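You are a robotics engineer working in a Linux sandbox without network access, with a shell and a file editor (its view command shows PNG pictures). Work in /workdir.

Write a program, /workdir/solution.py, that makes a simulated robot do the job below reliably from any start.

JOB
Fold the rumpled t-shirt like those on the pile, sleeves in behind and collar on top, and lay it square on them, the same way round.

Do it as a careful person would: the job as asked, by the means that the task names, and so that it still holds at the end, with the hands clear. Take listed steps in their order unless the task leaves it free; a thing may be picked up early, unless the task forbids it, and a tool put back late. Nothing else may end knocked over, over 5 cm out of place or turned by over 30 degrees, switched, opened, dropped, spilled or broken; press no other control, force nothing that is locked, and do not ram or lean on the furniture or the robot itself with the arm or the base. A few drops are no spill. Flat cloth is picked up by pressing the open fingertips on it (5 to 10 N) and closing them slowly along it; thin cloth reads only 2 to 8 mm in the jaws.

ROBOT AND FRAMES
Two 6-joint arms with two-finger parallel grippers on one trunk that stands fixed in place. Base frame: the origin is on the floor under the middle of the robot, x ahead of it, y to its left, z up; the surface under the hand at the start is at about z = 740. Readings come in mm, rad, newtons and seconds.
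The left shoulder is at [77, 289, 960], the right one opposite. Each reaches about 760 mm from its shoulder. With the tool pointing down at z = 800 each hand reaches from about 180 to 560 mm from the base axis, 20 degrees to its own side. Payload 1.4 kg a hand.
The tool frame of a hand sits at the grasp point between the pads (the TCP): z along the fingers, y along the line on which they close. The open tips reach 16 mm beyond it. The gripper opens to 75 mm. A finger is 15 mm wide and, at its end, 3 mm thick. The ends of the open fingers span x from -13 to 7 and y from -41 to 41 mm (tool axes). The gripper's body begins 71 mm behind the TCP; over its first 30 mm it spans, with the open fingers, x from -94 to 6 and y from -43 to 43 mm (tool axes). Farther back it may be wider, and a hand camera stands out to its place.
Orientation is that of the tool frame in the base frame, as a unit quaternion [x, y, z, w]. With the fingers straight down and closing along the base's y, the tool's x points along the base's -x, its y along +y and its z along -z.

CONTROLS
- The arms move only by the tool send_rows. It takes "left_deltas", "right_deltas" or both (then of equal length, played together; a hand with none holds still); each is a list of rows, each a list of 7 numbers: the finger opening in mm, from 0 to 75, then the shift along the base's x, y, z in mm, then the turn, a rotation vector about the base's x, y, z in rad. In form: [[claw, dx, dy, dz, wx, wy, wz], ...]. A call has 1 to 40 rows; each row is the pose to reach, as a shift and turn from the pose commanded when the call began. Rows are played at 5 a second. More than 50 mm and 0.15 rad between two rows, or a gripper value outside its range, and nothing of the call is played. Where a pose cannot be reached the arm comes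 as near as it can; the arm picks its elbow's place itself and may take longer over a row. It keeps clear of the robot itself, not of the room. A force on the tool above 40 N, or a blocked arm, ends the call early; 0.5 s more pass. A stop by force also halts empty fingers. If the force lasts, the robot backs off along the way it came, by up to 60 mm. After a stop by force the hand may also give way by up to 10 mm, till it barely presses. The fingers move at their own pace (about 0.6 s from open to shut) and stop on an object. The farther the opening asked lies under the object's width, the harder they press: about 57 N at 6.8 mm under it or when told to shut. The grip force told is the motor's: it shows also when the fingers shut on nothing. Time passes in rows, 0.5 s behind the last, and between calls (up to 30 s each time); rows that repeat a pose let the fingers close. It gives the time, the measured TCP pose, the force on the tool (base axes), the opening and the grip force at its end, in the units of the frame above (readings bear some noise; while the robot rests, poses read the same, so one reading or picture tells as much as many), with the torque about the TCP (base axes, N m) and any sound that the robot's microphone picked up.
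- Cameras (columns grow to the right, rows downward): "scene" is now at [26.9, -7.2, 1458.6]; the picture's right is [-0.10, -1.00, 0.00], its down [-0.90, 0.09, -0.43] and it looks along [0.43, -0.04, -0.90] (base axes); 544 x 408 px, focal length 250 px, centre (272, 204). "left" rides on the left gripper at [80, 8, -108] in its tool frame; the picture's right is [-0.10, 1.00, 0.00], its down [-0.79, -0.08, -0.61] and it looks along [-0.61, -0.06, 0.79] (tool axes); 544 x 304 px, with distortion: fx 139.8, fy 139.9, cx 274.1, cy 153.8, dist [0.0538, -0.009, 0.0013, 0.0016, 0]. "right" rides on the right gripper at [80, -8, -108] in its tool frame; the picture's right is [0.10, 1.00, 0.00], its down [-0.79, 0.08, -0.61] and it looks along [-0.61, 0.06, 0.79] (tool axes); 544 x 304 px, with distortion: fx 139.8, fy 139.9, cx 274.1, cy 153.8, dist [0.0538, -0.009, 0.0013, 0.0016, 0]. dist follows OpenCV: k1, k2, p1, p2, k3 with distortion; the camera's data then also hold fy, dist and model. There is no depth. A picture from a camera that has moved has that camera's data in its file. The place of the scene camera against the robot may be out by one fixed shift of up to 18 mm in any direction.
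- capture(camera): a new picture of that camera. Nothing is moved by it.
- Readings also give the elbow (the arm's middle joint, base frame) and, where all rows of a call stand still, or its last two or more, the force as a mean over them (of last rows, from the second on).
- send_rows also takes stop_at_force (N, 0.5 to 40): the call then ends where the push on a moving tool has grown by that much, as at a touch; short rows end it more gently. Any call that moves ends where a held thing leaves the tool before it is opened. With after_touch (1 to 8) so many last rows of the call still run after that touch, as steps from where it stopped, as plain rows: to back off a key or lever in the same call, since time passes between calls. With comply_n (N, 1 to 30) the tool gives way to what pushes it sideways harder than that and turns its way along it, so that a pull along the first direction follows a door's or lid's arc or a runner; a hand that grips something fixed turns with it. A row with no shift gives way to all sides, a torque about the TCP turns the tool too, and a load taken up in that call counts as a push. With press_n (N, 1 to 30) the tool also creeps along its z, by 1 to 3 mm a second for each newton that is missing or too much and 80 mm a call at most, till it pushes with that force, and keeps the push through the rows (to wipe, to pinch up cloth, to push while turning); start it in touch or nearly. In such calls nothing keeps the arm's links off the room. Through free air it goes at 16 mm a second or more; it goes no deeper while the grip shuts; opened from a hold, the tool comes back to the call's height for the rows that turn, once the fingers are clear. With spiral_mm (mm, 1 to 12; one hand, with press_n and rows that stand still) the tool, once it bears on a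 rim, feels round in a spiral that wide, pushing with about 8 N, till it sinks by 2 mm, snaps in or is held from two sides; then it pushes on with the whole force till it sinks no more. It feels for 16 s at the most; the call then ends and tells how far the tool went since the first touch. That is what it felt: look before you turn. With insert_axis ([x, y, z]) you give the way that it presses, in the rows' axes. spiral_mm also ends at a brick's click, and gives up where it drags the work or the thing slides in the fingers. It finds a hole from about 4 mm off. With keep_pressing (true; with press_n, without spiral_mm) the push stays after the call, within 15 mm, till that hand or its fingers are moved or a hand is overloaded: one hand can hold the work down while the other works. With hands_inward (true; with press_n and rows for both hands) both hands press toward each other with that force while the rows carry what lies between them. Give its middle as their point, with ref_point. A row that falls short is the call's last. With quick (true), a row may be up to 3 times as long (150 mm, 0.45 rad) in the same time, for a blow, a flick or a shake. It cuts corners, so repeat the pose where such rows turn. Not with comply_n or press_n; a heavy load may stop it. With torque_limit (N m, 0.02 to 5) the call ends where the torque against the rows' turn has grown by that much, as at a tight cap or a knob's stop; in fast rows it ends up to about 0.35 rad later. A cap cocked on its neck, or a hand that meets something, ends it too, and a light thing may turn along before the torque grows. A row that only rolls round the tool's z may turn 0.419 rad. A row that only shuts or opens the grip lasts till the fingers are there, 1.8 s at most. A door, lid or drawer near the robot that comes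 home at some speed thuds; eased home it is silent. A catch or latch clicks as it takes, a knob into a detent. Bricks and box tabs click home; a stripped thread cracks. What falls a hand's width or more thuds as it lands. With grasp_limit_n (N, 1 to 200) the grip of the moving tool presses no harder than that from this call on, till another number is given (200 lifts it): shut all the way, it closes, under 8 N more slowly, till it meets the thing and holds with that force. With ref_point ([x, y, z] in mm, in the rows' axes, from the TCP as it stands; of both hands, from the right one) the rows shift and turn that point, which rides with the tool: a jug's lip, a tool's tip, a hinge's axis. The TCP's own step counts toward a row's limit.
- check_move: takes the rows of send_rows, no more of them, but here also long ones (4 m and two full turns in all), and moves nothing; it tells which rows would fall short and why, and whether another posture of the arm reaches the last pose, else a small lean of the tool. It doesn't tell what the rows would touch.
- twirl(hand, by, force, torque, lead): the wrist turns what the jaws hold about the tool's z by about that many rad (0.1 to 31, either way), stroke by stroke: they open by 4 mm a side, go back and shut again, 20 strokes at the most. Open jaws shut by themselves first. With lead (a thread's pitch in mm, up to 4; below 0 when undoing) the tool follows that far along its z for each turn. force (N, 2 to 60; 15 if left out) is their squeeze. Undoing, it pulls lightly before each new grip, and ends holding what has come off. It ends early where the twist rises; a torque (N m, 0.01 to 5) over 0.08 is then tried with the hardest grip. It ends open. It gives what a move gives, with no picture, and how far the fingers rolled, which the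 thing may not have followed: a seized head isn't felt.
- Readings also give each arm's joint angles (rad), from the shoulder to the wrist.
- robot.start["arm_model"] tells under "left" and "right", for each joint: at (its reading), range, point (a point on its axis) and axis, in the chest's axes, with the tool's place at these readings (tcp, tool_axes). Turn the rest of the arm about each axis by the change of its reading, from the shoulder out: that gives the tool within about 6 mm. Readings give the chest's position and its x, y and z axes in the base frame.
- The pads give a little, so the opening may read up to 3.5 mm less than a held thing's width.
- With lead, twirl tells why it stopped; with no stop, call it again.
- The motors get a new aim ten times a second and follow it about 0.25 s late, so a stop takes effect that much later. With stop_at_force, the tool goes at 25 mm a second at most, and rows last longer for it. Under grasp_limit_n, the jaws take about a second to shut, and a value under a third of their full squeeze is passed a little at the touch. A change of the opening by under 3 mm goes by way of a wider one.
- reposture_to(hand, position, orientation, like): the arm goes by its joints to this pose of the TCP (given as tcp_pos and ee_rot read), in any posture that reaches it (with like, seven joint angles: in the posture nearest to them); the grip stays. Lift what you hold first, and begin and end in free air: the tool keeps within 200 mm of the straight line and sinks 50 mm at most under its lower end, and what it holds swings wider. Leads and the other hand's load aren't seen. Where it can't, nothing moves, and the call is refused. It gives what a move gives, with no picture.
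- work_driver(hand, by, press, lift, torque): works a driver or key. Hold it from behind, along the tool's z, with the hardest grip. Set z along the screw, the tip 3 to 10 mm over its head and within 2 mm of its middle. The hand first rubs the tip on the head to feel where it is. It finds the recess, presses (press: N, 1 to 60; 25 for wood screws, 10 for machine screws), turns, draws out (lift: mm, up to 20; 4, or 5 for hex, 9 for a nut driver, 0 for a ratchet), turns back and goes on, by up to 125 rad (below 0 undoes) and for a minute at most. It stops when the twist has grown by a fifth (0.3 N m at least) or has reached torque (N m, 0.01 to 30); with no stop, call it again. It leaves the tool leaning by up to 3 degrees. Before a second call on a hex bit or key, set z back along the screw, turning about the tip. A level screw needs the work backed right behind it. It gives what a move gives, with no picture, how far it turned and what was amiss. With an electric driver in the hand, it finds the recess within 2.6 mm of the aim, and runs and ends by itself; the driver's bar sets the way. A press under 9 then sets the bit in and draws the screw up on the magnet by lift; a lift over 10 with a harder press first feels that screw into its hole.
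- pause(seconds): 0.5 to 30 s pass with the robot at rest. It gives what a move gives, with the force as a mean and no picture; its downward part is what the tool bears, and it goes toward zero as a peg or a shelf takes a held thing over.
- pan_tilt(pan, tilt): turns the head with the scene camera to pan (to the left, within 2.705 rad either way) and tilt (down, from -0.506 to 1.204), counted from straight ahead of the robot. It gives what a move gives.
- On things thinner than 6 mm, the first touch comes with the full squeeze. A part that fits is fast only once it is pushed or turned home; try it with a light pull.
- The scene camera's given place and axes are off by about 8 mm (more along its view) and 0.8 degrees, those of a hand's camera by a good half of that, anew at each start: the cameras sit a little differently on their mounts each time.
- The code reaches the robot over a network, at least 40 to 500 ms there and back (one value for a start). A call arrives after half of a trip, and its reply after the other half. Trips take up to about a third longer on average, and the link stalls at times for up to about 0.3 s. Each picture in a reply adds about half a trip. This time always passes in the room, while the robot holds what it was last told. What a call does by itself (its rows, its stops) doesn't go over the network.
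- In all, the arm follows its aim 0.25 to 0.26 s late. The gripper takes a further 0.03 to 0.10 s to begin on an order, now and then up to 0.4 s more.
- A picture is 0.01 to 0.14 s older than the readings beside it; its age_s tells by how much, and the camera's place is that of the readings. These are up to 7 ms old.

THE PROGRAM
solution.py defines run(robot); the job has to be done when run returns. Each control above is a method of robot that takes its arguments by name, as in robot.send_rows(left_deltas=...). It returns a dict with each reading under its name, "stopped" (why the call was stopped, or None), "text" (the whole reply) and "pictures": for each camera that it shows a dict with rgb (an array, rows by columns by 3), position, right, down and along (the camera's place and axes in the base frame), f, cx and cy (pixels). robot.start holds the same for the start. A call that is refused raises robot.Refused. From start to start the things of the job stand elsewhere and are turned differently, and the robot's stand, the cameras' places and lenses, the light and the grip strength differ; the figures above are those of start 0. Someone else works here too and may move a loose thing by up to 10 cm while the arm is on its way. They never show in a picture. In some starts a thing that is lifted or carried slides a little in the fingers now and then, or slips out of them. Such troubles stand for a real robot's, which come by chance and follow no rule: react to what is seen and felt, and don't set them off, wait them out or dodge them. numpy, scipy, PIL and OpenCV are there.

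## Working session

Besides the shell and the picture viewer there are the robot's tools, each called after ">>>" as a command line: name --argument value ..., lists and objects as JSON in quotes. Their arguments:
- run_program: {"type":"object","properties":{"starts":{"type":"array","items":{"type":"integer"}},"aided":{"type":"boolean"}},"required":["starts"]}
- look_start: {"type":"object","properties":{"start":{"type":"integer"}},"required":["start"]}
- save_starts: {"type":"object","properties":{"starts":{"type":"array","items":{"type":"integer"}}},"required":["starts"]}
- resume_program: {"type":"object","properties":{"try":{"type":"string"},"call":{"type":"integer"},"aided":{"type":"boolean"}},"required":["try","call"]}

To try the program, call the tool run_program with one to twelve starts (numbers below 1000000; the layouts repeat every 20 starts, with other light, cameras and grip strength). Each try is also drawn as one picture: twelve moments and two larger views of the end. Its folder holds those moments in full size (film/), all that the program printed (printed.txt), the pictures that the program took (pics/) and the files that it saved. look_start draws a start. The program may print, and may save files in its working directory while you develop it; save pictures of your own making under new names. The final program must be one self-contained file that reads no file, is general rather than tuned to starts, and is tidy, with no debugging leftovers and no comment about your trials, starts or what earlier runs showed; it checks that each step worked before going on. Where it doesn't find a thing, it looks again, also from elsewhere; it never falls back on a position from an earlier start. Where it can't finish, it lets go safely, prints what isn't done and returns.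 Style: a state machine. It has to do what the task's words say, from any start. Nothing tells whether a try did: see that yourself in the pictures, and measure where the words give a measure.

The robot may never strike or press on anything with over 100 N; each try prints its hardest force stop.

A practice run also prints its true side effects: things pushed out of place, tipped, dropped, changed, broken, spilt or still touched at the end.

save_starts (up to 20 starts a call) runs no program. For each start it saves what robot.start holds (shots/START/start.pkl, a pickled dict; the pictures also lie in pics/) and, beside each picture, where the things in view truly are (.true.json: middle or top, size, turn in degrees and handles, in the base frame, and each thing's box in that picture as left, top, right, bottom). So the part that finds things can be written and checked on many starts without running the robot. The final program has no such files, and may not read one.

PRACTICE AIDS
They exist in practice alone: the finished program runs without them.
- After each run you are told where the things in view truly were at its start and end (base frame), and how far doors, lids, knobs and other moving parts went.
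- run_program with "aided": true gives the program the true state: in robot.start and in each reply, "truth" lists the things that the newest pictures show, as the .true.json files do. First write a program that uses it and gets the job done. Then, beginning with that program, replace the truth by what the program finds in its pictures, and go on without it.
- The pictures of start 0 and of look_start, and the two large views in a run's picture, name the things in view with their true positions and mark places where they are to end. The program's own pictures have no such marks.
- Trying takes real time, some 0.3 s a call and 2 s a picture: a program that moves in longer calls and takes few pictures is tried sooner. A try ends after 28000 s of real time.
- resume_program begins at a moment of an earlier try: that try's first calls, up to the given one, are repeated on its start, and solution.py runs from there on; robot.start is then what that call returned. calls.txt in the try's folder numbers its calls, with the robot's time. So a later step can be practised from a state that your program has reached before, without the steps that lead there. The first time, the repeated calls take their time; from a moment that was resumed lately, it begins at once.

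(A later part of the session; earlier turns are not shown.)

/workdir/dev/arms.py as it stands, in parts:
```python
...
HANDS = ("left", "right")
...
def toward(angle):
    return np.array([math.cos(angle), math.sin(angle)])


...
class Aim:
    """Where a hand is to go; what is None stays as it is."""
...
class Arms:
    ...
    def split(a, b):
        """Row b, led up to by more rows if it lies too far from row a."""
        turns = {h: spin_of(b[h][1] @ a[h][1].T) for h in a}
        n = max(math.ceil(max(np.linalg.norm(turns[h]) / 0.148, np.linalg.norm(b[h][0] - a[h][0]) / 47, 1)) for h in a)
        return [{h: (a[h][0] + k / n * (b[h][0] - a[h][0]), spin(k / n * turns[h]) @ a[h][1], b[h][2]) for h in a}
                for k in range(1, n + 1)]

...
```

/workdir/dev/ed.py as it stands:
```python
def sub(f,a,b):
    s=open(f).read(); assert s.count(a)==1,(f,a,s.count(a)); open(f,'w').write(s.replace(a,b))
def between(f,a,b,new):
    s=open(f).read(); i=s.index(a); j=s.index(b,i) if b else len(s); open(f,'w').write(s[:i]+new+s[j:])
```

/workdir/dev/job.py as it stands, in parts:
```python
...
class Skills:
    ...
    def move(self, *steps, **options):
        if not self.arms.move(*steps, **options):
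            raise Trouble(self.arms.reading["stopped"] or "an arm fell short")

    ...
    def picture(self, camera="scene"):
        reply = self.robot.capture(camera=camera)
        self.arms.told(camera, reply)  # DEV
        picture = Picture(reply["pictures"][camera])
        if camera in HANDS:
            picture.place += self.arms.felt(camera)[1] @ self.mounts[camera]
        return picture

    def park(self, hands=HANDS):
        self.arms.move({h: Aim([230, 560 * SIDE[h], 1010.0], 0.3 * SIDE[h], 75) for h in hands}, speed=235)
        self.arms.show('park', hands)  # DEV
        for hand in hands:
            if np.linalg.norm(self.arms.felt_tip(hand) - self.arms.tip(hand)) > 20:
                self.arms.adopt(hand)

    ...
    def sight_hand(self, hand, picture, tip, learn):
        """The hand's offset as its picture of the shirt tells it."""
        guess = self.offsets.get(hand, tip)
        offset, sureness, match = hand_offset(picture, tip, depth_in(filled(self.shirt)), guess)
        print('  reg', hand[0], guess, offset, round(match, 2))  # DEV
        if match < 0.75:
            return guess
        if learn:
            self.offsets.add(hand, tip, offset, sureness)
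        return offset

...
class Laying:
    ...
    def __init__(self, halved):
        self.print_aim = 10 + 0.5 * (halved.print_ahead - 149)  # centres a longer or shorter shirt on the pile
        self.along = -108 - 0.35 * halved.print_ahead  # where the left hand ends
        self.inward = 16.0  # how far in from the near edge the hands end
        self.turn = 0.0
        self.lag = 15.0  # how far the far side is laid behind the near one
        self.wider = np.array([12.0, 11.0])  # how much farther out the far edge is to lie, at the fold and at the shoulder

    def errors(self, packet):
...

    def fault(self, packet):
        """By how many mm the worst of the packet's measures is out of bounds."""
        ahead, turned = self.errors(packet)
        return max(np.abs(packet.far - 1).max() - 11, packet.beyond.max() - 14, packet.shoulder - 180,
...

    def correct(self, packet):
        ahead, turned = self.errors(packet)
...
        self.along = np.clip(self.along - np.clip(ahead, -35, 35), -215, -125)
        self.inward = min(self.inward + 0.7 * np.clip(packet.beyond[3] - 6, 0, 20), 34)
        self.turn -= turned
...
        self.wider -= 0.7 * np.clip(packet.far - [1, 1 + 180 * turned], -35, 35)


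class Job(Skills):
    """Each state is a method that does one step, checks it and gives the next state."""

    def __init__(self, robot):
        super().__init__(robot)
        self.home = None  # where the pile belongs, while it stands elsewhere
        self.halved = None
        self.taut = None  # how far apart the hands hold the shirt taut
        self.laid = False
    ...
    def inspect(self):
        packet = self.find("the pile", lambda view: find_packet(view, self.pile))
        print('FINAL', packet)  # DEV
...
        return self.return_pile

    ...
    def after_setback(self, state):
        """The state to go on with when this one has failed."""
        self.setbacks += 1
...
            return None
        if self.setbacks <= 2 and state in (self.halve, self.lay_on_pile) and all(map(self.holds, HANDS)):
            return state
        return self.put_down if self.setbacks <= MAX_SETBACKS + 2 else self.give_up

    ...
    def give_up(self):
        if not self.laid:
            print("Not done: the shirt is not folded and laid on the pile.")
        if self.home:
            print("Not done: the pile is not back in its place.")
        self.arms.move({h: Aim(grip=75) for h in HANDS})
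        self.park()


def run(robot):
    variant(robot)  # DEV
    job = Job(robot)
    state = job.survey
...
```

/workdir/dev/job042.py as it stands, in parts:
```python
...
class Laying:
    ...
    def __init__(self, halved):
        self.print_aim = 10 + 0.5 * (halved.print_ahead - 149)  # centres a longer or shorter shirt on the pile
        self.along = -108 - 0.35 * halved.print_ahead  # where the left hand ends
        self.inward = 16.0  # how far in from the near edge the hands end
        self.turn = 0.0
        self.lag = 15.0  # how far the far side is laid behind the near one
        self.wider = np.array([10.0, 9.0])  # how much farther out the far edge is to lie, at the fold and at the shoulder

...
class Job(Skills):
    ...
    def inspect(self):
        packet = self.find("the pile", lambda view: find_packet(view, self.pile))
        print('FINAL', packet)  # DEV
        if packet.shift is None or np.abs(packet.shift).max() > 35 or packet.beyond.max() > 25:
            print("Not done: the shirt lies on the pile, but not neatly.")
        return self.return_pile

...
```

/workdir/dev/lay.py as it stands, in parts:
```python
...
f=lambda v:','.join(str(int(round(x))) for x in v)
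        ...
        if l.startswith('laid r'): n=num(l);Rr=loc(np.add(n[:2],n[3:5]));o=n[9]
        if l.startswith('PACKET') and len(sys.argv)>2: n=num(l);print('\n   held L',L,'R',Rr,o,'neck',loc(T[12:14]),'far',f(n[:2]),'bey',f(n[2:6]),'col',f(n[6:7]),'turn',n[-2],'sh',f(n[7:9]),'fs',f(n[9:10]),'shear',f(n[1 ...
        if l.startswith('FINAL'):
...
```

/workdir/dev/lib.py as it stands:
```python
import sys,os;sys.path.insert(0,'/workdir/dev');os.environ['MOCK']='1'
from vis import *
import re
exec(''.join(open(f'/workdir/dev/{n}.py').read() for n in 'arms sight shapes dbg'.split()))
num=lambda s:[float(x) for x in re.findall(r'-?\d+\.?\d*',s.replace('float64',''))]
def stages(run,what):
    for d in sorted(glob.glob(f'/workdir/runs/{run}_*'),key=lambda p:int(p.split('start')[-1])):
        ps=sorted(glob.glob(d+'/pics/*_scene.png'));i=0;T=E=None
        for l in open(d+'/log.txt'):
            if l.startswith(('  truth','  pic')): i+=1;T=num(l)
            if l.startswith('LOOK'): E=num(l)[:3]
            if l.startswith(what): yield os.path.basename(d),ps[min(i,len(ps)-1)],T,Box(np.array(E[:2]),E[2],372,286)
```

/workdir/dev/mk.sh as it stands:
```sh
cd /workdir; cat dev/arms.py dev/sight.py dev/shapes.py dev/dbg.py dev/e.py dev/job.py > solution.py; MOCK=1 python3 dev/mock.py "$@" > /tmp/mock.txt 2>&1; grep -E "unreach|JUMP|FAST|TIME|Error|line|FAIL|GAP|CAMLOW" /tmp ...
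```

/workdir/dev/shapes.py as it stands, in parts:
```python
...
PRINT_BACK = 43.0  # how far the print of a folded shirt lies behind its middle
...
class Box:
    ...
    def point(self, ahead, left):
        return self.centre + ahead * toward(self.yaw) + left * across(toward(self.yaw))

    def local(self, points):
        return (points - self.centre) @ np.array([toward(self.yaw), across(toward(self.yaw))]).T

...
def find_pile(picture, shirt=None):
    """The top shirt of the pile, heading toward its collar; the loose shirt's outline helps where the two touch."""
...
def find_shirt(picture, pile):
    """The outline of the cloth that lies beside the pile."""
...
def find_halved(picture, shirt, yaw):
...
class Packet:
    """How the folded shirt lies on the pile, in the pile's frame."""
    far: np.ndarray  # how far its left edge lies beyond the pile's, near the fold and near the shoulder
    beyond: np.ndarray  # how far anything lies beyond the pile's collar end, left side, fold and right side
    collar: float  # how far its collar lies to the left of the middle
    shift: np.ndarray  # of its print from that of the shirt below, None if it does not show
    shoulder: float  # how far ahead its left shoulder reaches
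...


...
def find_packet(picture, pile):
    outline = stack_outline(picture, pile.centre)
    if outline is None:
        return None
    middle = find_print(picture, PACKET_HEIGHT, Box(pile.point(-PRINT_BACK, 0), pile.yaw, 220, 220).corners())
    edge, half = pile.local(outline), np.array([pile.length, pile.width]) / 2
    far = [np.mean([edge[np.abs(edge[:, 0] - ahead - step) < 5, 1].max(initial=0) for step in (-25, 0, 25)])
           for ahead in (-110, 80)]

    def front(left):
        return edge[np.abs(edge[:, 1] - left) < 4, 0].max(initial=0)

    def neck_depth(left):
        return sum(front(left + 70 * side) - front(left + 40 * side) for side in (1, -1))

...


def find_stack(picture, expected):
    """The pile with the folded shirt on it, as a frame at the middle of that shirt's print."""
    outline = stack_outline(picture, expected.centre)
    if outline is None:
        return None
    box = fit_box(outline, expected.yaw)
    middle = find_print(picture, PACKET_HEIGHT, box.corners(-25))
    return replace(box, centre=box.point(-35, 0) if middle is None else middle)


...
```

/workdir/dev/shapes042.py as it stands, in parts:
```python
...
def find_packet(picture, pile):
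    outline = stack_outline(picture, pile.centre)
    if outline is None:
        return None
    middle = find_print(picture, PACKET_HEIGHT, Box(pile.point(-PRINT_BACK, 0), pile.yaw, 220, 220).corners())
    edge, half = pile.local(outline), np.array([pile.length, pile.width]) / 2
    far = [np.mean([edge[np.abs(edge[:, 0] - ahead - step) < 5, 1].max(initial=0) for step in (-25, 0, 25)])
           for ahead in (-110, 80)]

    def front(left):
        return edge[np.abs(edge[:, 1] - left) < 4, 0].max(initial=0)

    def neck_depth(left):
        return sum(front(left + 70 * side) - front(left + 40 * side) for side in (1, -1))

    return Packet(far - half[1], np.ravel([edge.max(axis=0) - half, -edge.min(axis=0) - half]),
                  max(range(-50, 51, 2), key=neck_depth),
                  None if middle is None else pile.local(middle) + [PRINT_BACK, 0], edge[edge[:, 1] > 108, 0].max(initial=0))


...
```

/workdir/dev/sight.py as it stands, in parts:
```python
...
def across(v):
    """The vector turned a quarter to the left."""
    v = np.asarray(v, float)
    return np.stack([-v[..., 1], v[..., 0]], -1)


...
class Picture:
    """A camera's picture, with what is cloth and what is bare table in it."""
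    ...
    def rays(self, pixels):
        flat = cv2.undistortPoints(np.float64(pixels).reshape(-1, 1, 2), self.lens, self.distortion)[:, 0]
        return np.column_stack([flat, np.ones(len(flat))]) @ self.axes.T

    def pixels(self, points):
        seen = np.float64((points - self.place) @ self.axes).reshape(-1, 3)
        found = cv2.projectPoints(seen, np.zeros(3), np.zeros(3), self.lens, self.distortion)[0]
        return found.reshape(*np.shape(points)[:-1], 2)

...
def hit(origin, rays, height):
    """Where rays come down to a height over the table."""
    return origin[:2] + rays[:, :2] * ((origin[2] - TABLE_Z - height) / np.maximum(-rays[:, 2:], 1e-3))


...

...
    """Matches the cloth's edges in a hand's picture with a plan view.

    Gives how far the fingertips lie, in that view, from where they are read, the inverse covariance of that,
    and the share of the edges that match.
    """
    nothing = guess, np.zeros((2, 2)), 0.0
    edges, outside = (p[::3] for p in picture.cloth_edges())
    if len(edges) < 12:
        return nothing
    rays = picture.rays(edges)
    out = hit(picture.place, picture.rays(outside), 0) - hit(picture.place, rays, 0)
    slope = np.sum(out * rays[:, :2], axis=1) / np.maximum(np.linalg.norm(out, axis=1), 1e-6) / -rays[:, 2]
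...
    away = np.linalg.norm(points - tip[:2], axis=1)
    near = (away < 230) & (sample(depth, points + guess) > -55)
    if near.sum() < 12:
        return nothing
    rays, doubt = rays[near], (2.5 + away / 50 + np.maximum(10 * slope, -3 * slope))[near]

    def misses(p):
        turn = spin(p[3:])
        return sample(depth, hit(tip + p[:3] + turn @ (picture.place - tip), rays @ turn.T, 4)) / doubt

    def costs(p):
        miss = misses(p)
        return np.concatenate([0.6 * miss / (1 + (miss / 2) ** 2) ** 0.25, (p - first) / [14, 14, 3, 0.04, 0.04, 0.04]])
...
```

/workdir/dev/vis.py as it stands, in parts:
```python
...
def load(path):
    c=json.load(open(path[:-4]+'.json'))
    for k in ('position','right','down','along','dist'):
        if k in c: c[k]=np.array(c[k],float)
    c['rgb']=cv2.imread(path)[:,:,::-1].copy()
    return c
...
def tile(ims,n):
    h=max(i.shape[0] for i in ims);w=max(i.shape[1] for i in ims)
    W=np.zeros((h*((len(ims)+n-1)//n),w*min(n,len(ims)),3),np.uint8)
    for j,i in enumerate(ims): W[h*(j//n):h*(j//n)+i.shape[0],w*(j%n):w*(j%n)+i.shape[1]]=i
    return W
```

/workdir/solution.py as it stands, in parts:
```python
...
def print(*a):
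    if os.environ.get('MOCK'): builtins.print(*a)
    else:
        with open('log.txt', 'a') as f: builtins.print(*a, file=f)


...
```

```bash
cd /workdir/dev; cp job.py job042.py; cp shapes.py shapes042.py; python3 - <<'E'
from ed import *
between('shapes.py','    return Packet(far - half[1]','def find_stack','''    collar = max(range(-50, 51, 2), key=neck_depth)
    left_tip, right_tip = (max(front(collar + side * out) for out in (68, 76)) for side in (1, -1))
    return Packet(far=far - half[1], beyond=np.ravel([edge.max(axis=0) - half, -edge.min(axis=0) - half]), collar=collar,
                  shift=None if middle is None else pile.local(middle) + [PRINT_BACK, 0],
                  shoulder=edge[edge[:, 1] > 108, 0].max(initial=0), shear=np.clip(left_tip - right_tip, -30, 30))


''')
sub('shapes.py','''    shoulder: float  # how far ahead its left shoulder reaches
''','''    shoulder: float  # how far ahead its left shoulder reaches
    shear: float  # how far the left tip of its collar lies ahead of the right one
''')
between('job.py','    def errors(self, packet):','class Job','''    def errors(self, packet):
        """How far the packet lies too far ahead, and as much of its turn as the hands may take back."""
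        ahead = 0.0 if packet.shift is None else packet.shift[0] + 0.25 * packet.shear - self.print_aim
        return ahead, self.turn - np.clip(self.turn - (packet.collar + 1) / 320, -0.07, 0.055)

    def fault(self, packet):
        """By how many mm the worst of the packet's measures is out of bounds."""
        ahead, turned = self.errors(packet)
        return max(np.abs(packet.far - 1).max() - 11, packet.beyond.max() - 14, packet.shoulder - 180,
                   abs(packet.shear) - 19, abs(ahead) - 8, 320 * abs(turned) - 13)

    def correct(self, packet):
        ahead, turned = self.errors(packet)
        shear, shoulder = packet.shear + 200 * turned, packet.shoulder + 130 * turned - ahead
        self.along = np.clip(self.along - np.clip(ahead, -35, 35), -215, -125)
        self.inward = min(self.inward + 0.7 * np.clip(packet.beyond[3] - 6, 0, 20), 34)
        self.turn -= turned
        self.lag = np.clip(self.lag + max(shoulder - 168, 0.8 * (shear - np.clip(shear, -6, 8))), -5, 55)
        self.wider -= 0.7 * np.clip(packet.far - [1, 1 + 180 * turned], -35, 35)


''')
sub('job.py','self.wider = np.array([10.0, 9.0])','self.wider = np.array([12.0, 11.0])')
sub('job.py','''        if packet.shift is None or np.abs(packet.shift).max() > 35 or packet.beyond.max() > 25:
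            print("Not done: the shirt lies on the pile, but not neatly.")
''','''        print(f"The shirt lies on the pile, its collar {abs(packet.collar)} mm off the middle "
              f"and at most {max(packet.beyond.max(), 0):.0f} mm over the edges in view.")
        if packet.shift is None or max(*np.abs(packet.shift) - 10, *np.abs(packet.far), *packet.beyond, abs(packet.collar)) > 25:
            print("Not done: it does not lie neatly.")
''')
sub('job.py','''        self.setbacks += 1
        if self.setbacks <= 2''','''        self.setbacks += 1
        if state == self.give_up:
            return None
        if self.setbacks <= 2''')
sub('job.py','''        self.arms.move({h: Aim(grip=75) for h in HANDS})
        self.park()
        if not self.laid:
            print("Not done: the shirt is not folded and laid on the pile.")
        if self.home:
            print("Not done: the pile is not back in its place.")
''','''        if not self.laid:
            print("Not done: the shirt is not folded and laid on the pile.")
        if self.home:
            print("Not done: the pile is not back in its place.")
        self.arms.move({h: Aim(grip=75) for h in HANDS})
        self.park()
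''')
sub('job.py','''        if match < 0.75:
            return guess''','''        if match < 0.75:
            return guess''')
sub('sight.py','''def hand_offset(picture, tip, depth, guess, heights=(4.0, 4.0)):
    """Matches the cloth's edges in a hand's picture with a plan view; heights are of the near and the far edges.
''','''def hand_offset(picture, tip, depth, guess):
    """Matches the cloth's edges in a hand's picture with a plan view.
''')
sub('sight.py','''    height = np.where(slope < 0, *heights)[:, None]
    points = hit(picture.place, rays, height)
''','''    points = hit(picture.place, rays, 4)
''')
sub('sight.py','rays, height, doubt = rays[near], height[near], (','rays, doubt = rays[near], (')
sub('sight.py','rays @ turn.T, height)) / doubt','rays @ turn.T, 4)) / doubt')
sub('lay.py',"'fs',f(n[9:10]),'lag'","'fs',f(n[9:10]),'shear',f(n[10:11]),'lag'")
E
cat > fin.sh <<'E'
cd /workdir; cat dev/arms.py dev/sight.py dev/shapes.py dev/job.py | grep -v '# DEV$' > solution.py; python3 dev/mock.py 16; wc -l solution.py; grep -n "DEV\|print(" solution.py; awk 'length>135{print FILENAME": "NR": "length}' solution.py
E
cd ..; sh dev/mk.sh 16 | grep -v "JUMP\|CAMLOW"; grep -E "PACKET|reg" /tmp/mock.txt | cut -c1-260 | tail -8; sh dev/fin.sh; python3 -m pyflakes solution.py 2>&1 | head
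python3 - <<'E'
import ast,re
s=open('/workdir/solution.py').read();t=ast.parse(s)
names=[n.name for n in ast.walk(t) if isinstance(n,(ast.FunctionDef,ast.ClassDef))]+[n.id for n in ast.walk(t) if isinstance(n,ast.Name) and isinstance(n.ctx,ast.Store)]+[a.asname or a.name for n in ast.walk(t) if isinstance(n,(ast.Import,ast.ImportFrom)) for a in n.names]
print('used once:',sorted({n for n in names if len(re.findall(r'\b'+n+r'\b',s))<2}))
E
```

```text
  GAP 17 [3 1 9] [663.4 366.3 827. ] [255. 266. 827.]
TIME 176.3
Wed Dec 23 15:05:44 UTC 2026
  reg r [-9.8  7.3] [  8.6 -51.3] 0.36
  reg l [-6.3 20.9] [-23.3  49.5] 0.4
  reg r [-7.6  9.2] [-16.1  40.2] 0.59
PACKET Packet(far=array([ 8. , -6.6]), beyond=array([-19.1,  12.4,  -2.8,  21.1]), collar=-20, shift=array([ 12.6, -19.1]), shoulder=np.float64(148.14402100830026), shear=np.float64(-7.321499108856216)) with -166 16 [12. 11.] 0.0 15
PACKET Packet(far=array([ 8. , -6.6]), beyond=array([-19.1,  12.4,  -2.8,  21.1]), collar=-20, shift=array([ 12.6, -19.1]), shoulder=np.float64(148.14402100830026), shear=np.float64(-7.321499108856216)) with -159 27 [7.1 9.4] 0.055 5
PACKET Packet(far=array([ 8. , -6.6]), beyond=array([-19.1,  12.4,  -2.8,  21.1]), collar=-20, shift=array([ 12.6, -19.1]), shoulder=np.float64(148.14402100830026), shear=np.float64(-7.321499108856216)) with -151 34 [ 2.2 14.7] 0.055 4
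PACKET Packet(far=array([ 8. , -6.6]), beyond=array([-19.1,  12.4,  -2.8,  21.1]), collar=-20, shift=array([ 12.6, -19.1]), shoulder=np.float64(148.14402100830026), shear=np.float64(-7.321499108856216)) with -144 34 [-2.7 20. ] 0.055 3
PACKET Packet(far=array([ 8. , -6.6]), beyond=array([-19.1,  12.4,  -2.8,  21.1]), collar=-20, shift=array([ 12.6, -19.1]), shoulder=np.float64(148.14402100830026), shear=np.float64(-7.321499108856216)) with -137 34 [-7.5 25.4] 0.055 2
The shirt lies on the pile, its collar 20 mm off the middle and at most 21 mm over the edges in view.
TIME 176.3
1209 solution.py
559:def find_print(picture, height, within):
570:def footprint(picture, height):
578:    found = outlines(footprint(picture, PILE_HEIGHT), 50000)
580:        found += outlines(footprint(picture, PILE_HEIGHT) & (depth_in(filled(shirt)) < -10), 50000)
586:        middle = find_print(picture, PILE_HEIGHT, box.corners(-30))
616:    chest = find_print(picture, 4, shirt)
633:    middle = None if chest is None else find_print(picture, 4, chest[:, 0])
652:    depth, middle = depth_in(filled(shirt)), find_print(picture, 8, shirt)
678:    found = outlines(footprint(picture, PACKET_HEIGHT), 30000)
686:    middle = find_print(picture, PACKET_HEIGHT, Box(pile.point(-PRINT_BACK, 0), pile.yaw, 220, 220).corners())
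710:    middle = find_print(picture, PACKET_HEIGHT, box.corners(-25))
1135:        print(f"The shirt lies on the pile, its collar {abs(packet.collar)} mm off the middle "
1138:            print("Not done: it does not lie neatly.")
1194:            print("Not done: the shirt is not folded and laid on the pile.")
1196:            print("Not done: the pile is not back in its place.")
1208:            print(f"{state.__name__}: {trouble}")
solution.py: 948: 137
python3.13: No module named pyflakes
used once: ['run']
```

>>> run_program --starts '[160,161,162,163,164,165,166,167,168,169,170,171]' --aided false

```text
start 160: the program ran to its end; ended at 205 s after 72 calls; force stops 0; side effects: none; picture: runs/043_start160/film.png
truly, at the start (base frame, mm): blue t-shirt middle [454.0, 0.0, 753.0], its own corners (two of the hem, then the upper outer ends) [[685.0, 111.0, 742.0], [616.0, -321.0, 742.0], [287.0, -79.0, 741.0], [340.0, -78.0, 751.0]], the middle of its top edge [347.0, 169.0, 747.0], 46% lying open
truly, at the end (base frame, mm): blue t-shirt middle [487.0, -529.0, 790.0], its own corners (two of the hem, then the upper outer ends) [[629.0, -477.0, 781.0], [602.0, -531.0, 787.0], [563.0, -461.0, 796.0], [508.0, -582.0, 780.0]], the middle of its top edge [666.0, -526.0, 784.0], 28% lying open; folded blue t-shirt middle [504.0, -538.0, 769.0], turned -89.0 degrees; folded blue t-shirt middle [508.0, -540.0, 749.0], turned -92.0 degrees
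The shirt lies on the pile, its collar 2 mm off the middle and at most 10 mm over the edges in view.

start 161: the program ran to its end; ended at 203 s after 71 calls; force stops 0; side effects: none; picture: runs/043_start161/film.png
truly, at the start (base frame, mm): blue t-shirt middle [454.0, 5.0, 753.0], its own corners (two of the hem, then the upper outer ends) [[681.0, 125.0, 742.0], [627.0, -310.0, 742.0], [290.0, -80.0, 741.0], [342.0, -77.0, 751.0]], the middle of its top edge [340.0, 170.0, 747.0], 46% lying open
truly, at the end (base frame, mm): blue t-shirt middle [416.0, -546.0, 793.0], its own corners (two of the hem, then the upper outer ends) [[496.0, -497.0, 798.0], [500.0, -541.0, 801.0], [511.0, -519.0, 799.0], [471.0, -568.0, 782.0]], the middle of its top edge [612.0, -551.0, 781.0], 30% lying open; folded blue t-shirt middle [451.0, -557.0, 769.0], turned -89.0 degrees; folded blue t-shirt middle [455.0, -557.0, 749.0], turned -92.0 degrees
The shirt lies on the pile, its collar 4 mm off the middle and at most 14 mm over the edges in view.

start 162: the program ran to its end; ended at 186 s after 76 calls; force stops 0; side effects: none; picture: runs/043_start162/film.png
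truly, at the start (base frame, mm): blue t-shirt middle [424.0, 10.0, 753.0], its own corners (two of the hem, then the upper outer ends) [[649.0, 134.0, 742.0], [603.0, -302.0, 742.0], [262.0, -78.0, 741.0], [314.0, -74.0, 751.0]], the middle of its top edge [308.0, 173.0, 747.0], 46% lying open
truly, at the end (base frame, mm): blue t-shirt middle [424.0, -551.0, 792.0], its own corners (two of the hem, then the upper outer ends) [[536.0, -542.0, 785.0], [548.0, -592.0, 789.0], [474.0, -482.0, 790.0], [519.0, -605.0, 781.0]], the middle of its top edge [608.0, -529.0, 781.0], 28% lying open; folded blue t-shirt middle [442.0, -557.0, 769.0], turned -83.0 degrees; folded blue t-shirt middle [446.0, -554.0, 749.0], turned -87.0 degrees
The shirt lies on the pile, its collar 4 mm off the middle and at most 14 mm over the edges in view.

start 163: the program ran to its end; ended at 175 s after 67 calls; force stops 0; side effects: none; picture: runs/043_start163/film.png
truly, at the start (base frame, mm): blue t-shirt middle [385.0, 79.0, 753.0], its own corners (two of the hem, then the upper outer ends) [[630.0, 154.0, 742.0], [496.0, -263.0, 742.0], [208.0, 26.0, 741.0], [260.0, 20.0, 751.0]], the middle of its top edge [304.0, 262.0, 747.0], 46% lying open
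truly, at the end (base frame, mm): blue t-shirt middle [394.0, -502.0, 792.0], its own corners (two of the hem, then the upper outer ends) [[524.0, -490.0, 782.0], [502.0, -568.0, 789.0], [468.0, -483.0, 792.0], [465.0, -536.0, 780.0]], the middle of its top edge [576.0, -490.0, 781.0], 29% lying open; folded blue t-shirt middle [407.0, -501.0, 769.0], turned -89.0 degrees; folded blue t-shirt middle [412.0, -505.0, 749.0], turned -94.0 degrees
The shirt lies on the pile, its collar 4 mm off the middle and at most 3 mm over the edges in view.

start 164: the program ran to its end; ended at 196 s after 73 calls; force stops 0; side effects: none; picture: runs/043_start164/film.png
truly, at the start (base frame, mm): blue t-shirt middle [421.0, 9.0, 753.0], its own corners (two of the hem, then the upper outer ends) [[653.0, 118.0, 742.0], [579.0, -314.0, 742.0], [253.0, -68.0, 741.0], [305.0, -68.0, 751.0]], the middle of its top edge [315.0, 179.0, 747.0], 46% lying open
truly, at the end (base frame, mm): blue t-shirt middle [488.0, -536.0, 792.0], its own corners (two of the hem, then the upper outer ends) [[609.0, -519.0, 791.0], [581.0, -549.0, 786.0], [581.0, -513.0, 799.0], [536.0, -578.0, 788.0]], the middle of its top edge [666.0, -542.0, 781.0], 28% lying open; folded blue t-shirt middle [514.0, -542.0, 769.0], turned -94.0 degrees; folded blue t-shirt middle [517.0, -549.0, 749.0], turned -98.0 degrees
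The shirt lies on the pile, its collar 4 mm off the middle and at most 9 mm over the edges in view.

start 165: the program ran to its end; ended at 180 s after 71 calls; force stops 0; side effects: none; picture: runs/043_start165/film.png
truly, at the start (base frame, mm): blue t-shirt middle [402.0, 6.0, 753.0], its own corners (two of the hem, then the upper outer ends) [[633.0, 118.0, 742.0], [564.0, -315.0, 742.0], [235.0, -73.0, 741.0], [288.0, -72.0, 751.0]], the middle of its top edge [294.0, 175.0, 747.0], 46% lying open
truly, at the end (base frame, mm): blue t-shirt middle [429.0, -532.0, 792.0], its own corners (two of the hem, then the upper outer ends) [[529.0, -467.0, 782.0], [557.0, -528.0, 780.0], [499.0, -484.0, 785.0], [473.0, -569.0, 780.0]], the middle of its top edge [602.0, -462.0, 781.0], 29% lying open; folded blue t-shirt middle [457.0, -528.0, 769.0], turned -71.0 degrees; folded blue t-shirt middle [457.0, -535.0, 749.0], turned -75.0 degrees
The shirt lies on the pile, its collar 12 mm off the middle and at most 4 mm over the edges in view.

start 166: the program ran to its end; ended at 219 s after 79 calls; force stops 0; side effects: none; picture: runs/043_start166/film.png
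truly, at the start (base frame, mm): blue t-shirt middle [374.0, 7.0, 753.0], its own corners (two of the hem, then the upper outer ends) [[605.0, 119.0, 742.0], [537.0, -314.0, 742.0], [207.0, -73.0, 741.0], [260.0, -71.0, 751.0]], the middle of its top edge [266.0, 175.0, 747.0], 46% lying open; folded blue t-shirt middle [422.0, -524.0, 769.0], turned -87.0 degrees; folded blue t-shirt middle [427.0, -530.0, 749.0], turned -90.0 degrees
truly, at the end (base frame, mm): blue t-shirt middle [396.0, -525.0, 791.0], its own corners (two of the hem, then the upper outer ends) [[553.0, -401.0, 789.0], [480.0, -480.0, 785.0], [474.0, -457.0, 791.0], [419.0, -548.0, 780.0]], the middle of its top edge [573.0, -518.0, 785.0], 28% lying open; folded blue t-shirt middle [428.0, -527.0, 769.0], turned -85.0 degrees; folded blue t-shirt middle [431.0, -528.0, 749.0], turned -89.0 degrees
The shirt lies on the pile, its collar 0 mm off the middle and at most 7 mm over the edges in view.

start 167: the program ran to its end; ended at 179 s after 71 calls; force stops 0; side effects: none; picture: runs/043_start167/film.png
truly, at the start (base frame, mm): blue t-shirt middle [475.0, 52.0, 753.0], its own corners (two of the hem, then the upper outer ends) [[710.0, 153.0, 742.0], [624.0, -276.0, 742.0], [305.0, -21.0, 741.0], [357.0, -22.0, 751.0]], the middle of its top edge [374.0, 224.0, 747.0], 45% lying open
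truly, at the end (base frame, mm): blue t-shirt middle [464.0, -485.0, 791.0], its own corners (two of the hem, then the upper outer ends) [[587.0, -450.0, 781.0], [603.0, -490.0, 780.0], [516.0, -403.0, 789.0], [505.0, -526.0, 780.0]], the middle of its top edge [647.0, -503.0, 781.0], 28% lying open; folded blue t-shirt middle [487.0, -494.0, 769.0], turned -90.0 degrees; folded blue t-shirt middle [490.0, -497.0, 749.0], turned -94.0 degrees
The shirt lies on the pile, its collar 16 mm off the middle and at most 9 mm over the edges in view.

start 168: the program ran to its end; ended at 172 s after 71 calls; force stops 0; side effects: none; picture: runs/043_start168/film.png
truly, at the start (base frame, mm): blue t-shirt middle [445.0, 0.0, 753.0], its own corners (two of the hem, then the upper outer ends) [[680.0, 104.0, 742.0], [597.0, -326.0, 742.0], [276.0, -74.0, 741.0], [328.0, -74.0, 751.0]], the middle of its top edge [343.0, 172.0, 747.0], 45% lying open
truly, at the end (base frame, mm): blue t-shirt middle [446.0, -540.0, 791.0], its own corners (two of the hem, then the upper outer ends) [[558.0, -509.0, 781.0], [591.0, -589.0, 781.0], [515.0, -481.0, 794.0], [514.0, -572.0, 780.0]], the middle of its top edge [629.0, -532.0, 781.0], 29% lying open; folded blue t-shirt middle [464.0, -541.0, 769.0], turned -85.0 degrees; folded blue t-shirt middle [469.0, -541.0, 749.0], turned -89.0 degrees
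The shirt lies on the pile, its collar 4 mm off the middle and at most 8 mm over the edges in view.

start 169: the program ran to its end; ended at 193 s after 75 calls; force stops 0; side effects: none; picture: runs/043_start169/film.png
truly, at the start (base frame, mm): blue t-shirt middle [395.0, 51.0, 753.0], its own corners (two of the hem, then the upper outer ends) [[626.0, 163.0, 742.0], [557.0, -270.0, 742.0], [228.0, -28.0, 741.0], [281.0, -27.0, 751.0]], the middle of its top edge [287.0, 220.0, 747.0], 46% lying open; folded blue t-shirt middle [462.0, -475.0, 769.0], turned -96.0 degrees
truly, at the end (base frame, mm): blue t-shirt middle [448.0, -495.0, 794.0], its own corners (two of the hem, then the upper outer ends) [[545.0, -545.0, 787.0], [569.0, -604.0, 781.0], [479.0, -615.0, 796.0], [543.0, -520.0, 785.0]], the middle of its top edge [623.0, -502.0, 783.0], 28% lying open; folded blue t-shirt middle [467.0, -494.0, 769.0], turned -94.0 degrees; folded blue t-shirt middle [470.0, -503.0, 749.0], turned -99.0 degrees
The shirt lies on the pile, its collar 0 mm off the middle and at most 7 mm over the edges in view.

start 170: the program ran to its end; ended at 221 s after 83 calls; force stops 0; side effects: none; picture: runs/043_start170/film.png
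truly, at the start (base frame, mm): blue t-shirt middle [377.0, 112.0, 753.0], its own corners (two of the hem, then the upper outer ends) [[596.0, 245.0, 742.0], [570.0, -192.0, 742.0], [218.0, 16.0, 741.0], [270.0, 23.0, 751.0]], the middle of its top edge [253.0, 269.0, 747.0], 45% lying open; folded blue t-shirt middle [419.0, -412.0, 769.0], turned -96.0 degrees; folded blue t-shirt middle [423.0, -425.0, 749.0], turned -99.0 degrees
truly, at the end (base frame, mm): blue t-shirt middle [377.0, -424.0, 795.0], its own corners (two of the hem, then the upper outer ends) [[403.0, -471.0, 796.0], [466.0, -405.0, 795.0], [432.0, -360.0, 800.0], [451.0, -472.0, 781.0]], the middle of its top edge [572.0, -457.0, 781.0], 28% lying open; folded blue t-shirt middle [421.0, -437.0, 769.0], turned -96.0 degrees; folded blue t-shirt middle [423.0, -443.0, 749.0], turned -100.0 degrees
The shirt lies on the pile, its collar 4 mm off the middle and at most 15 mm over the edges in view.

start 171: the program ran to its end; ended at 189 s after 71 calls; force stops 0; side effects: none; picture: runs/043_start171/film.png
truly, at the start (base frame, mm): blue t-shirt middle [431.0, 34.0, 753.0], its own corners (two of the hem, then the upper outer ends) [[674.0, 115.0, 742.0], [550.0, -306.0, 742.0], [255.0, -23.0, 741.0], [307.0, -28.0, 751.0]], the middle of its top edge [346.0, 215.0, 747.0], 46% lying open; folded blue t-shirt middle [467.0, -554.0, 769.0], turned -89.0 degrees; folded blue t-shirt middle [473.0, -562.0, 749.0], turned -92.0 degrees
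truly, at the end (base frame, mm): blue t-shirt middle [450.0, -549.0, 791.0], its own corners (two of the hem, then the upper outer ends) [[567.0, -490.0, 785.0], [575.0, -566.0, 781.0], [466.0, -487.0, 798.0], [523.0, -560.0, 780.0]], the middle of its top edge [644.0, -531.0, 782.0], 30% lying open; folded blue t-shirt middle [468.0, -551.0, 769.0], turned -81.0 degrees; folded blue t-shirt middle [470.0, -545.0, 749.0], turned -84.0 degrees
The shirt lies on the pile, its collar 16 mm off the middle and at most 5 mm over the edges in view.
```

```bash
cd /workdir; cp solution.py dev/solution043.py; cp dev/job.py dev/job043.py; cp dev/shapes.py dev/shapes043.py; python3 dev/ends.py 043; ls runs/043_start160 runs/043_start160/film; ls runs/043_start160/pics | tail -6; cat dev/ends.py; cat > dev/e043.py <<'E'
import numpy as np
# start: middle, hem far, hem near, near sleeve, far sleeve, neck, pile centre, turn
E={160:[487,-529,629,-477,602,-531,563,-461,508,-582,666,-526,504,-538,-89],
161:[416,-546,496,-497,500,-541,511,-519,471,-568,612,-551,451,-557,-89],
162:[424,-551,536,-542,548,-592,474,-482,519,-605,608,-529,442,-557,-83],
163:[394,-502,524,-490,502,-568,468,-483,465,-536,576,-490,407,-501,-89],
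164:[488,-536,609,-519,581,-549,581,-513,536,-578,666,-542,514,-542,-94],
165:[429,-532,529,-467,557,-528,499,-484,473,-569,602,-462,457,-528,-71],
166:[396,-525,553,-401,480,-480,474,-457,419,-548,573,-518,428,-527,-85],
167:[464,-485,587,-450,603,-490,516,-403,505,-526,647,-503,487,-494,-90],
168:[446,-540,558,-509,591,-589,515,-481,514,-572,629,-532,464,-541,-85],
169:[448,-495,545,-545,569,-604,479,-615,543,-520,623,-502,467,-494,-94],
170:[377,-424,403,-471,466,-405,432,-360,451,-472,572,-457,421,-437,-96],
171:[450,-549,567,-490,575,-566,466,-487,523,-560,644,-531,468,-551,-81]}
if __name__=='__main__':
  for k,v in E.items():
    a=np.radians(v[-1]+90);R=np.array([[np.cos(a),np.sin(a)],[-np.sin(a),np.cos(a)]]);P=np.int_(np.round((np.reshape(v[:12],(6,2))-v[12:14])@R.T))
    print(k,*[f'{n} {p}' for n,p in zip(('mid','hemF','hemN','slvN','slvF','neck'),P)])
E
python3 dev/e043.py
```

```text
runs/043_start160:
calls.txt
film
film.png
pics
printed.txt
solution.py

runs/043_start160/film:
00_0s.png
01_11s.png
02_35s.png
03_47s.png
04_75s.png
05_92s.png
06_110s.png
07_122s.png
08_150s.png
09_173s.png
10_187s.png
11_205s.png
080_scene.json
080_scene.png
085_scene.json
085_scene.png
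092_scene.json
092_scene.png
# ends.py RUN [index]: enlarged raw crops around the pile in the last scene picture
import sys;sys.path.insert(0,'/workdir/dev')
from lib import *
ims=[]
for d in sorted(glob.glob(f'/workdir/runs/{sys.argv[1]}_*'),key=lambda p:int(p.split('start')[-1])):
    p=sorted(glob.glob(d+'/pics/*_scene.png'))[int(sys.argv[2]) if len(sys.argv)>2 else -1];P=Picture(load(p));o=stack_outline(P,np.array([450,-500]))
    c=P.pixels(at(o.mean(axis=0),40)[None])[0];im=cv2.warpAffine(cv2.imread(p),np.float32([[2.3,0,185-2.3*c[0]],[0,2.3,165-2.3*c[1]]]),(380,340),flags=cv2.INTER_CUBIC)
    cv2.putText(im,os.path.basename(d),(5,15),0,0.5,(0,255,255));ims.append(im)
cv2.imwrite('/workdir/view/ends.png',tile(ims,4))
160 mid [-17   9] hemF [126  59] hemN [98  5] slvN [60 76] slvF [  3 -44] neck [162   9]
161 mid [-35  12] hemF [46 59] hemN [49 15] slvN [61 37] slvF [ 20 -11] neck [161   3]
162 mid [-17   8] hemF [95  3] hemN [101 -48] slvN [41 71] slvF [ 71 -57] neck [168   8]
163 mid [-13  -1] hemF [117   9] hemN [ 94 -69] slvN [61 17] slvF [ 57 -36] neck [169   8]
164 mid [-26   4] hemF [93 30] hemN [67 -2] slvN [65 34] slvF [ 24 -34] neck [152  11]
165 mid [-28   5] hemF [88 34] hemN [ 95 -33] slvN [54 28] slvF [  2 -44] neck [159  15]
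166 mid [-32   5] hemF [136 115] hemN [56 42] slvN [52 66] slvF [-11 -20] neck [145  -4]
167 mid [-23   9] hemF [100  44] hemN [116   4] slvN [29 91] slvF [ 18 -32] neck [160  -9]
168 mid [-18   3] hemF [96 24] hemN [122 -59] slvN [56 55] slvF [ 47 -35] neck [165  -5]
169 mid [-19  -2] hemF [ 81 -45] hemN [ 109 -103] slvN [  20 -120] slvF [ 78 -21] neck [156   3]
170 mid [-45   8] hemF [-14 -36] hemN [41 37] slvN [ 3 78] slvF [ 33 -32] neck [152  -4]
171 mid [-17   5] hemF [107  45] hemN [103 -32] slvN [ 8 64] slvF [ 53 -17] neck [177  -8]
```

View /workdir/view/ends.png

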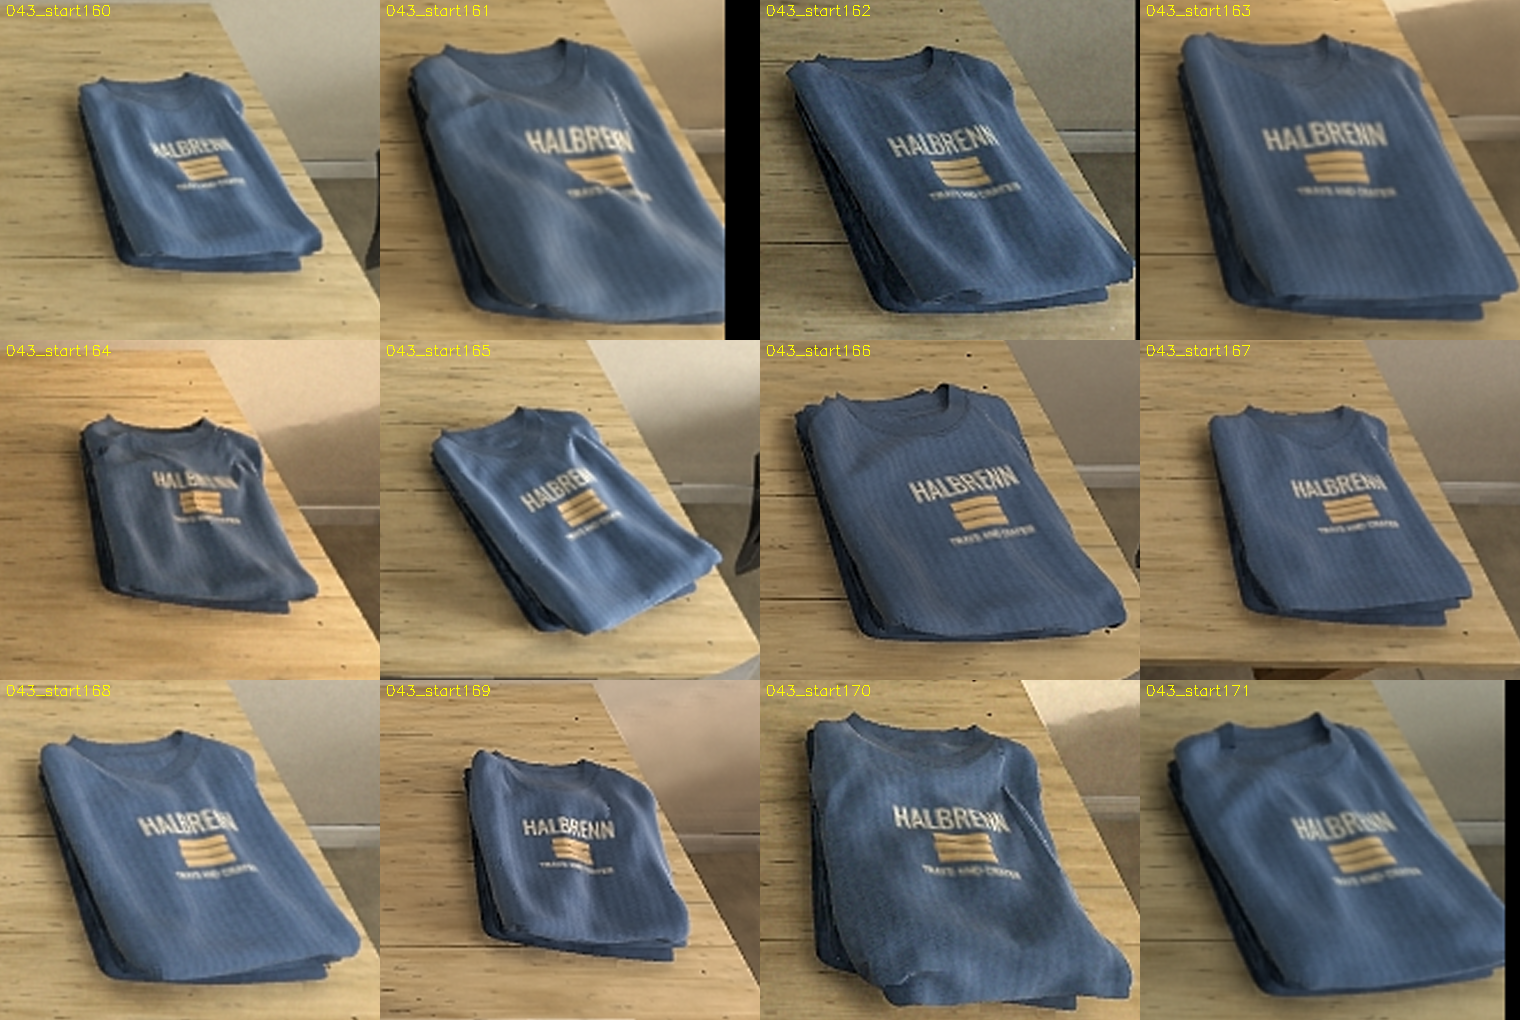

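```bash
cd /workdir/dev; cat > meas.py <<'E'
# meas.py RUN: the view after letting go, rectified at the packet's edge height in the pile's frame; green = pile, yellow = +-25 mm
from lib import *
ims=[]
for d in sorted(glob.glob(f'/workdir/runs/{sys.argv[1]}_*'),key=lambda p:int(p.split('start')[-1])):
    ps=sorted(glob.glob(d+'/pics/*_scene.png'));pile=None;last=None
    for p in ps[2:]:
        pic=Picture(load(p));q=find_pile(pic)
        if q is not None and q.yaw<-0.7:
            s=find_shirt(pic,q)
            if s is not None and find_halved(pic,s,-1.32) is not None: pile=q;H=find_halved(pic,s,-1.32)
        if pile is not None:
            st=find_stack(pic,pile)
            if st is not None and np.linalg.norm(st.centre-pile.point(-35,0))<35: last=p
    pic=Picture(load(last));S=0.8;a,b=np.meshgrid(np.arange(240,-260,-1/S),np.arange(200,-200,-1/S),indexing='ij')
    xy=pile.centre+a[...,None]*toward(pile.yaw)+b[...,None]*across(toward(pile.yaw))
    im=cv2.remap(cv2.imread(last),np.float32(pic.pixels(np.dstack([xy,np.full(a.shape,796.)]))),None,cv2.INTER_CUBIC)
    for m,c in((0,(0,255,0)),(25,(0,255,255)),(-25,(0,255,255))):
        cv2.rectangle(im,(int((200-143-m)*S),int((240-186-m)*S)),(int((200+143+m)*S),int((240+186+m)*S)),c,1)
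    cv2.putText(im,'%s pf %d L %d'%(d[-3:],H.print_ahead,H.collar_tip[0]),(5,15),0,0.5,(0,0,0));ims.append(im)
cv2.imwrite('/workdir/view/meas.png',tile(ims,4))
E
python3 meas.py 043 | grep -v halved; cat ../runs/043_start170/calls.txt | cut -c1-150 | sed -n 38,83p
```

```text
38 99.7 s send_rows
39 103.5 s send_rows
40 104.3 s send_rows
41 105.8 s send_rows
42 108.9 s send_rows
43 109.1 s capture
44 113.7 s send_rows
45 113.9 s capture
46 114.2 s capture
47 114.5 s capture
48 116.4 s send_rows
49 127.1 s send_rows
50 128.6 s send_rows
51 130.2 s send_rows
52 131.7 s send_rows
53 142.0 s send_rows
54 143.5 s send_rows
55 146.8 s send_rows
56 150.4 s send_rows
57 150.6 s capture
58 155.2 s send_rows
59 158.9 s send_rows
60 162.5 s send_rows
61 162.6 s capture
62 166.8 s send_rows
63 170.3 s send_rows
64 173.9 s send_rows
65 174.0 s capture
66 178.4 s send_rows
67 181.9 s send_rows
68 185.4 s send_rows
69 185.6 s capture
70 189.9 s send_rows
71 193.4 s send_rows
72 196.9 s send_rows
73 197.1 s capture
74 199.3 s send_rows
75 201.8 s send_rows
76 205.1 s send_rows
77 205.3 s capture
78 210.2 s send_rows
79 215.1 s send_rows
80 216.0 s send_rows
81 217.4 s send_rows
82 220.7 s send_rows
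83 220.9 s capture
```

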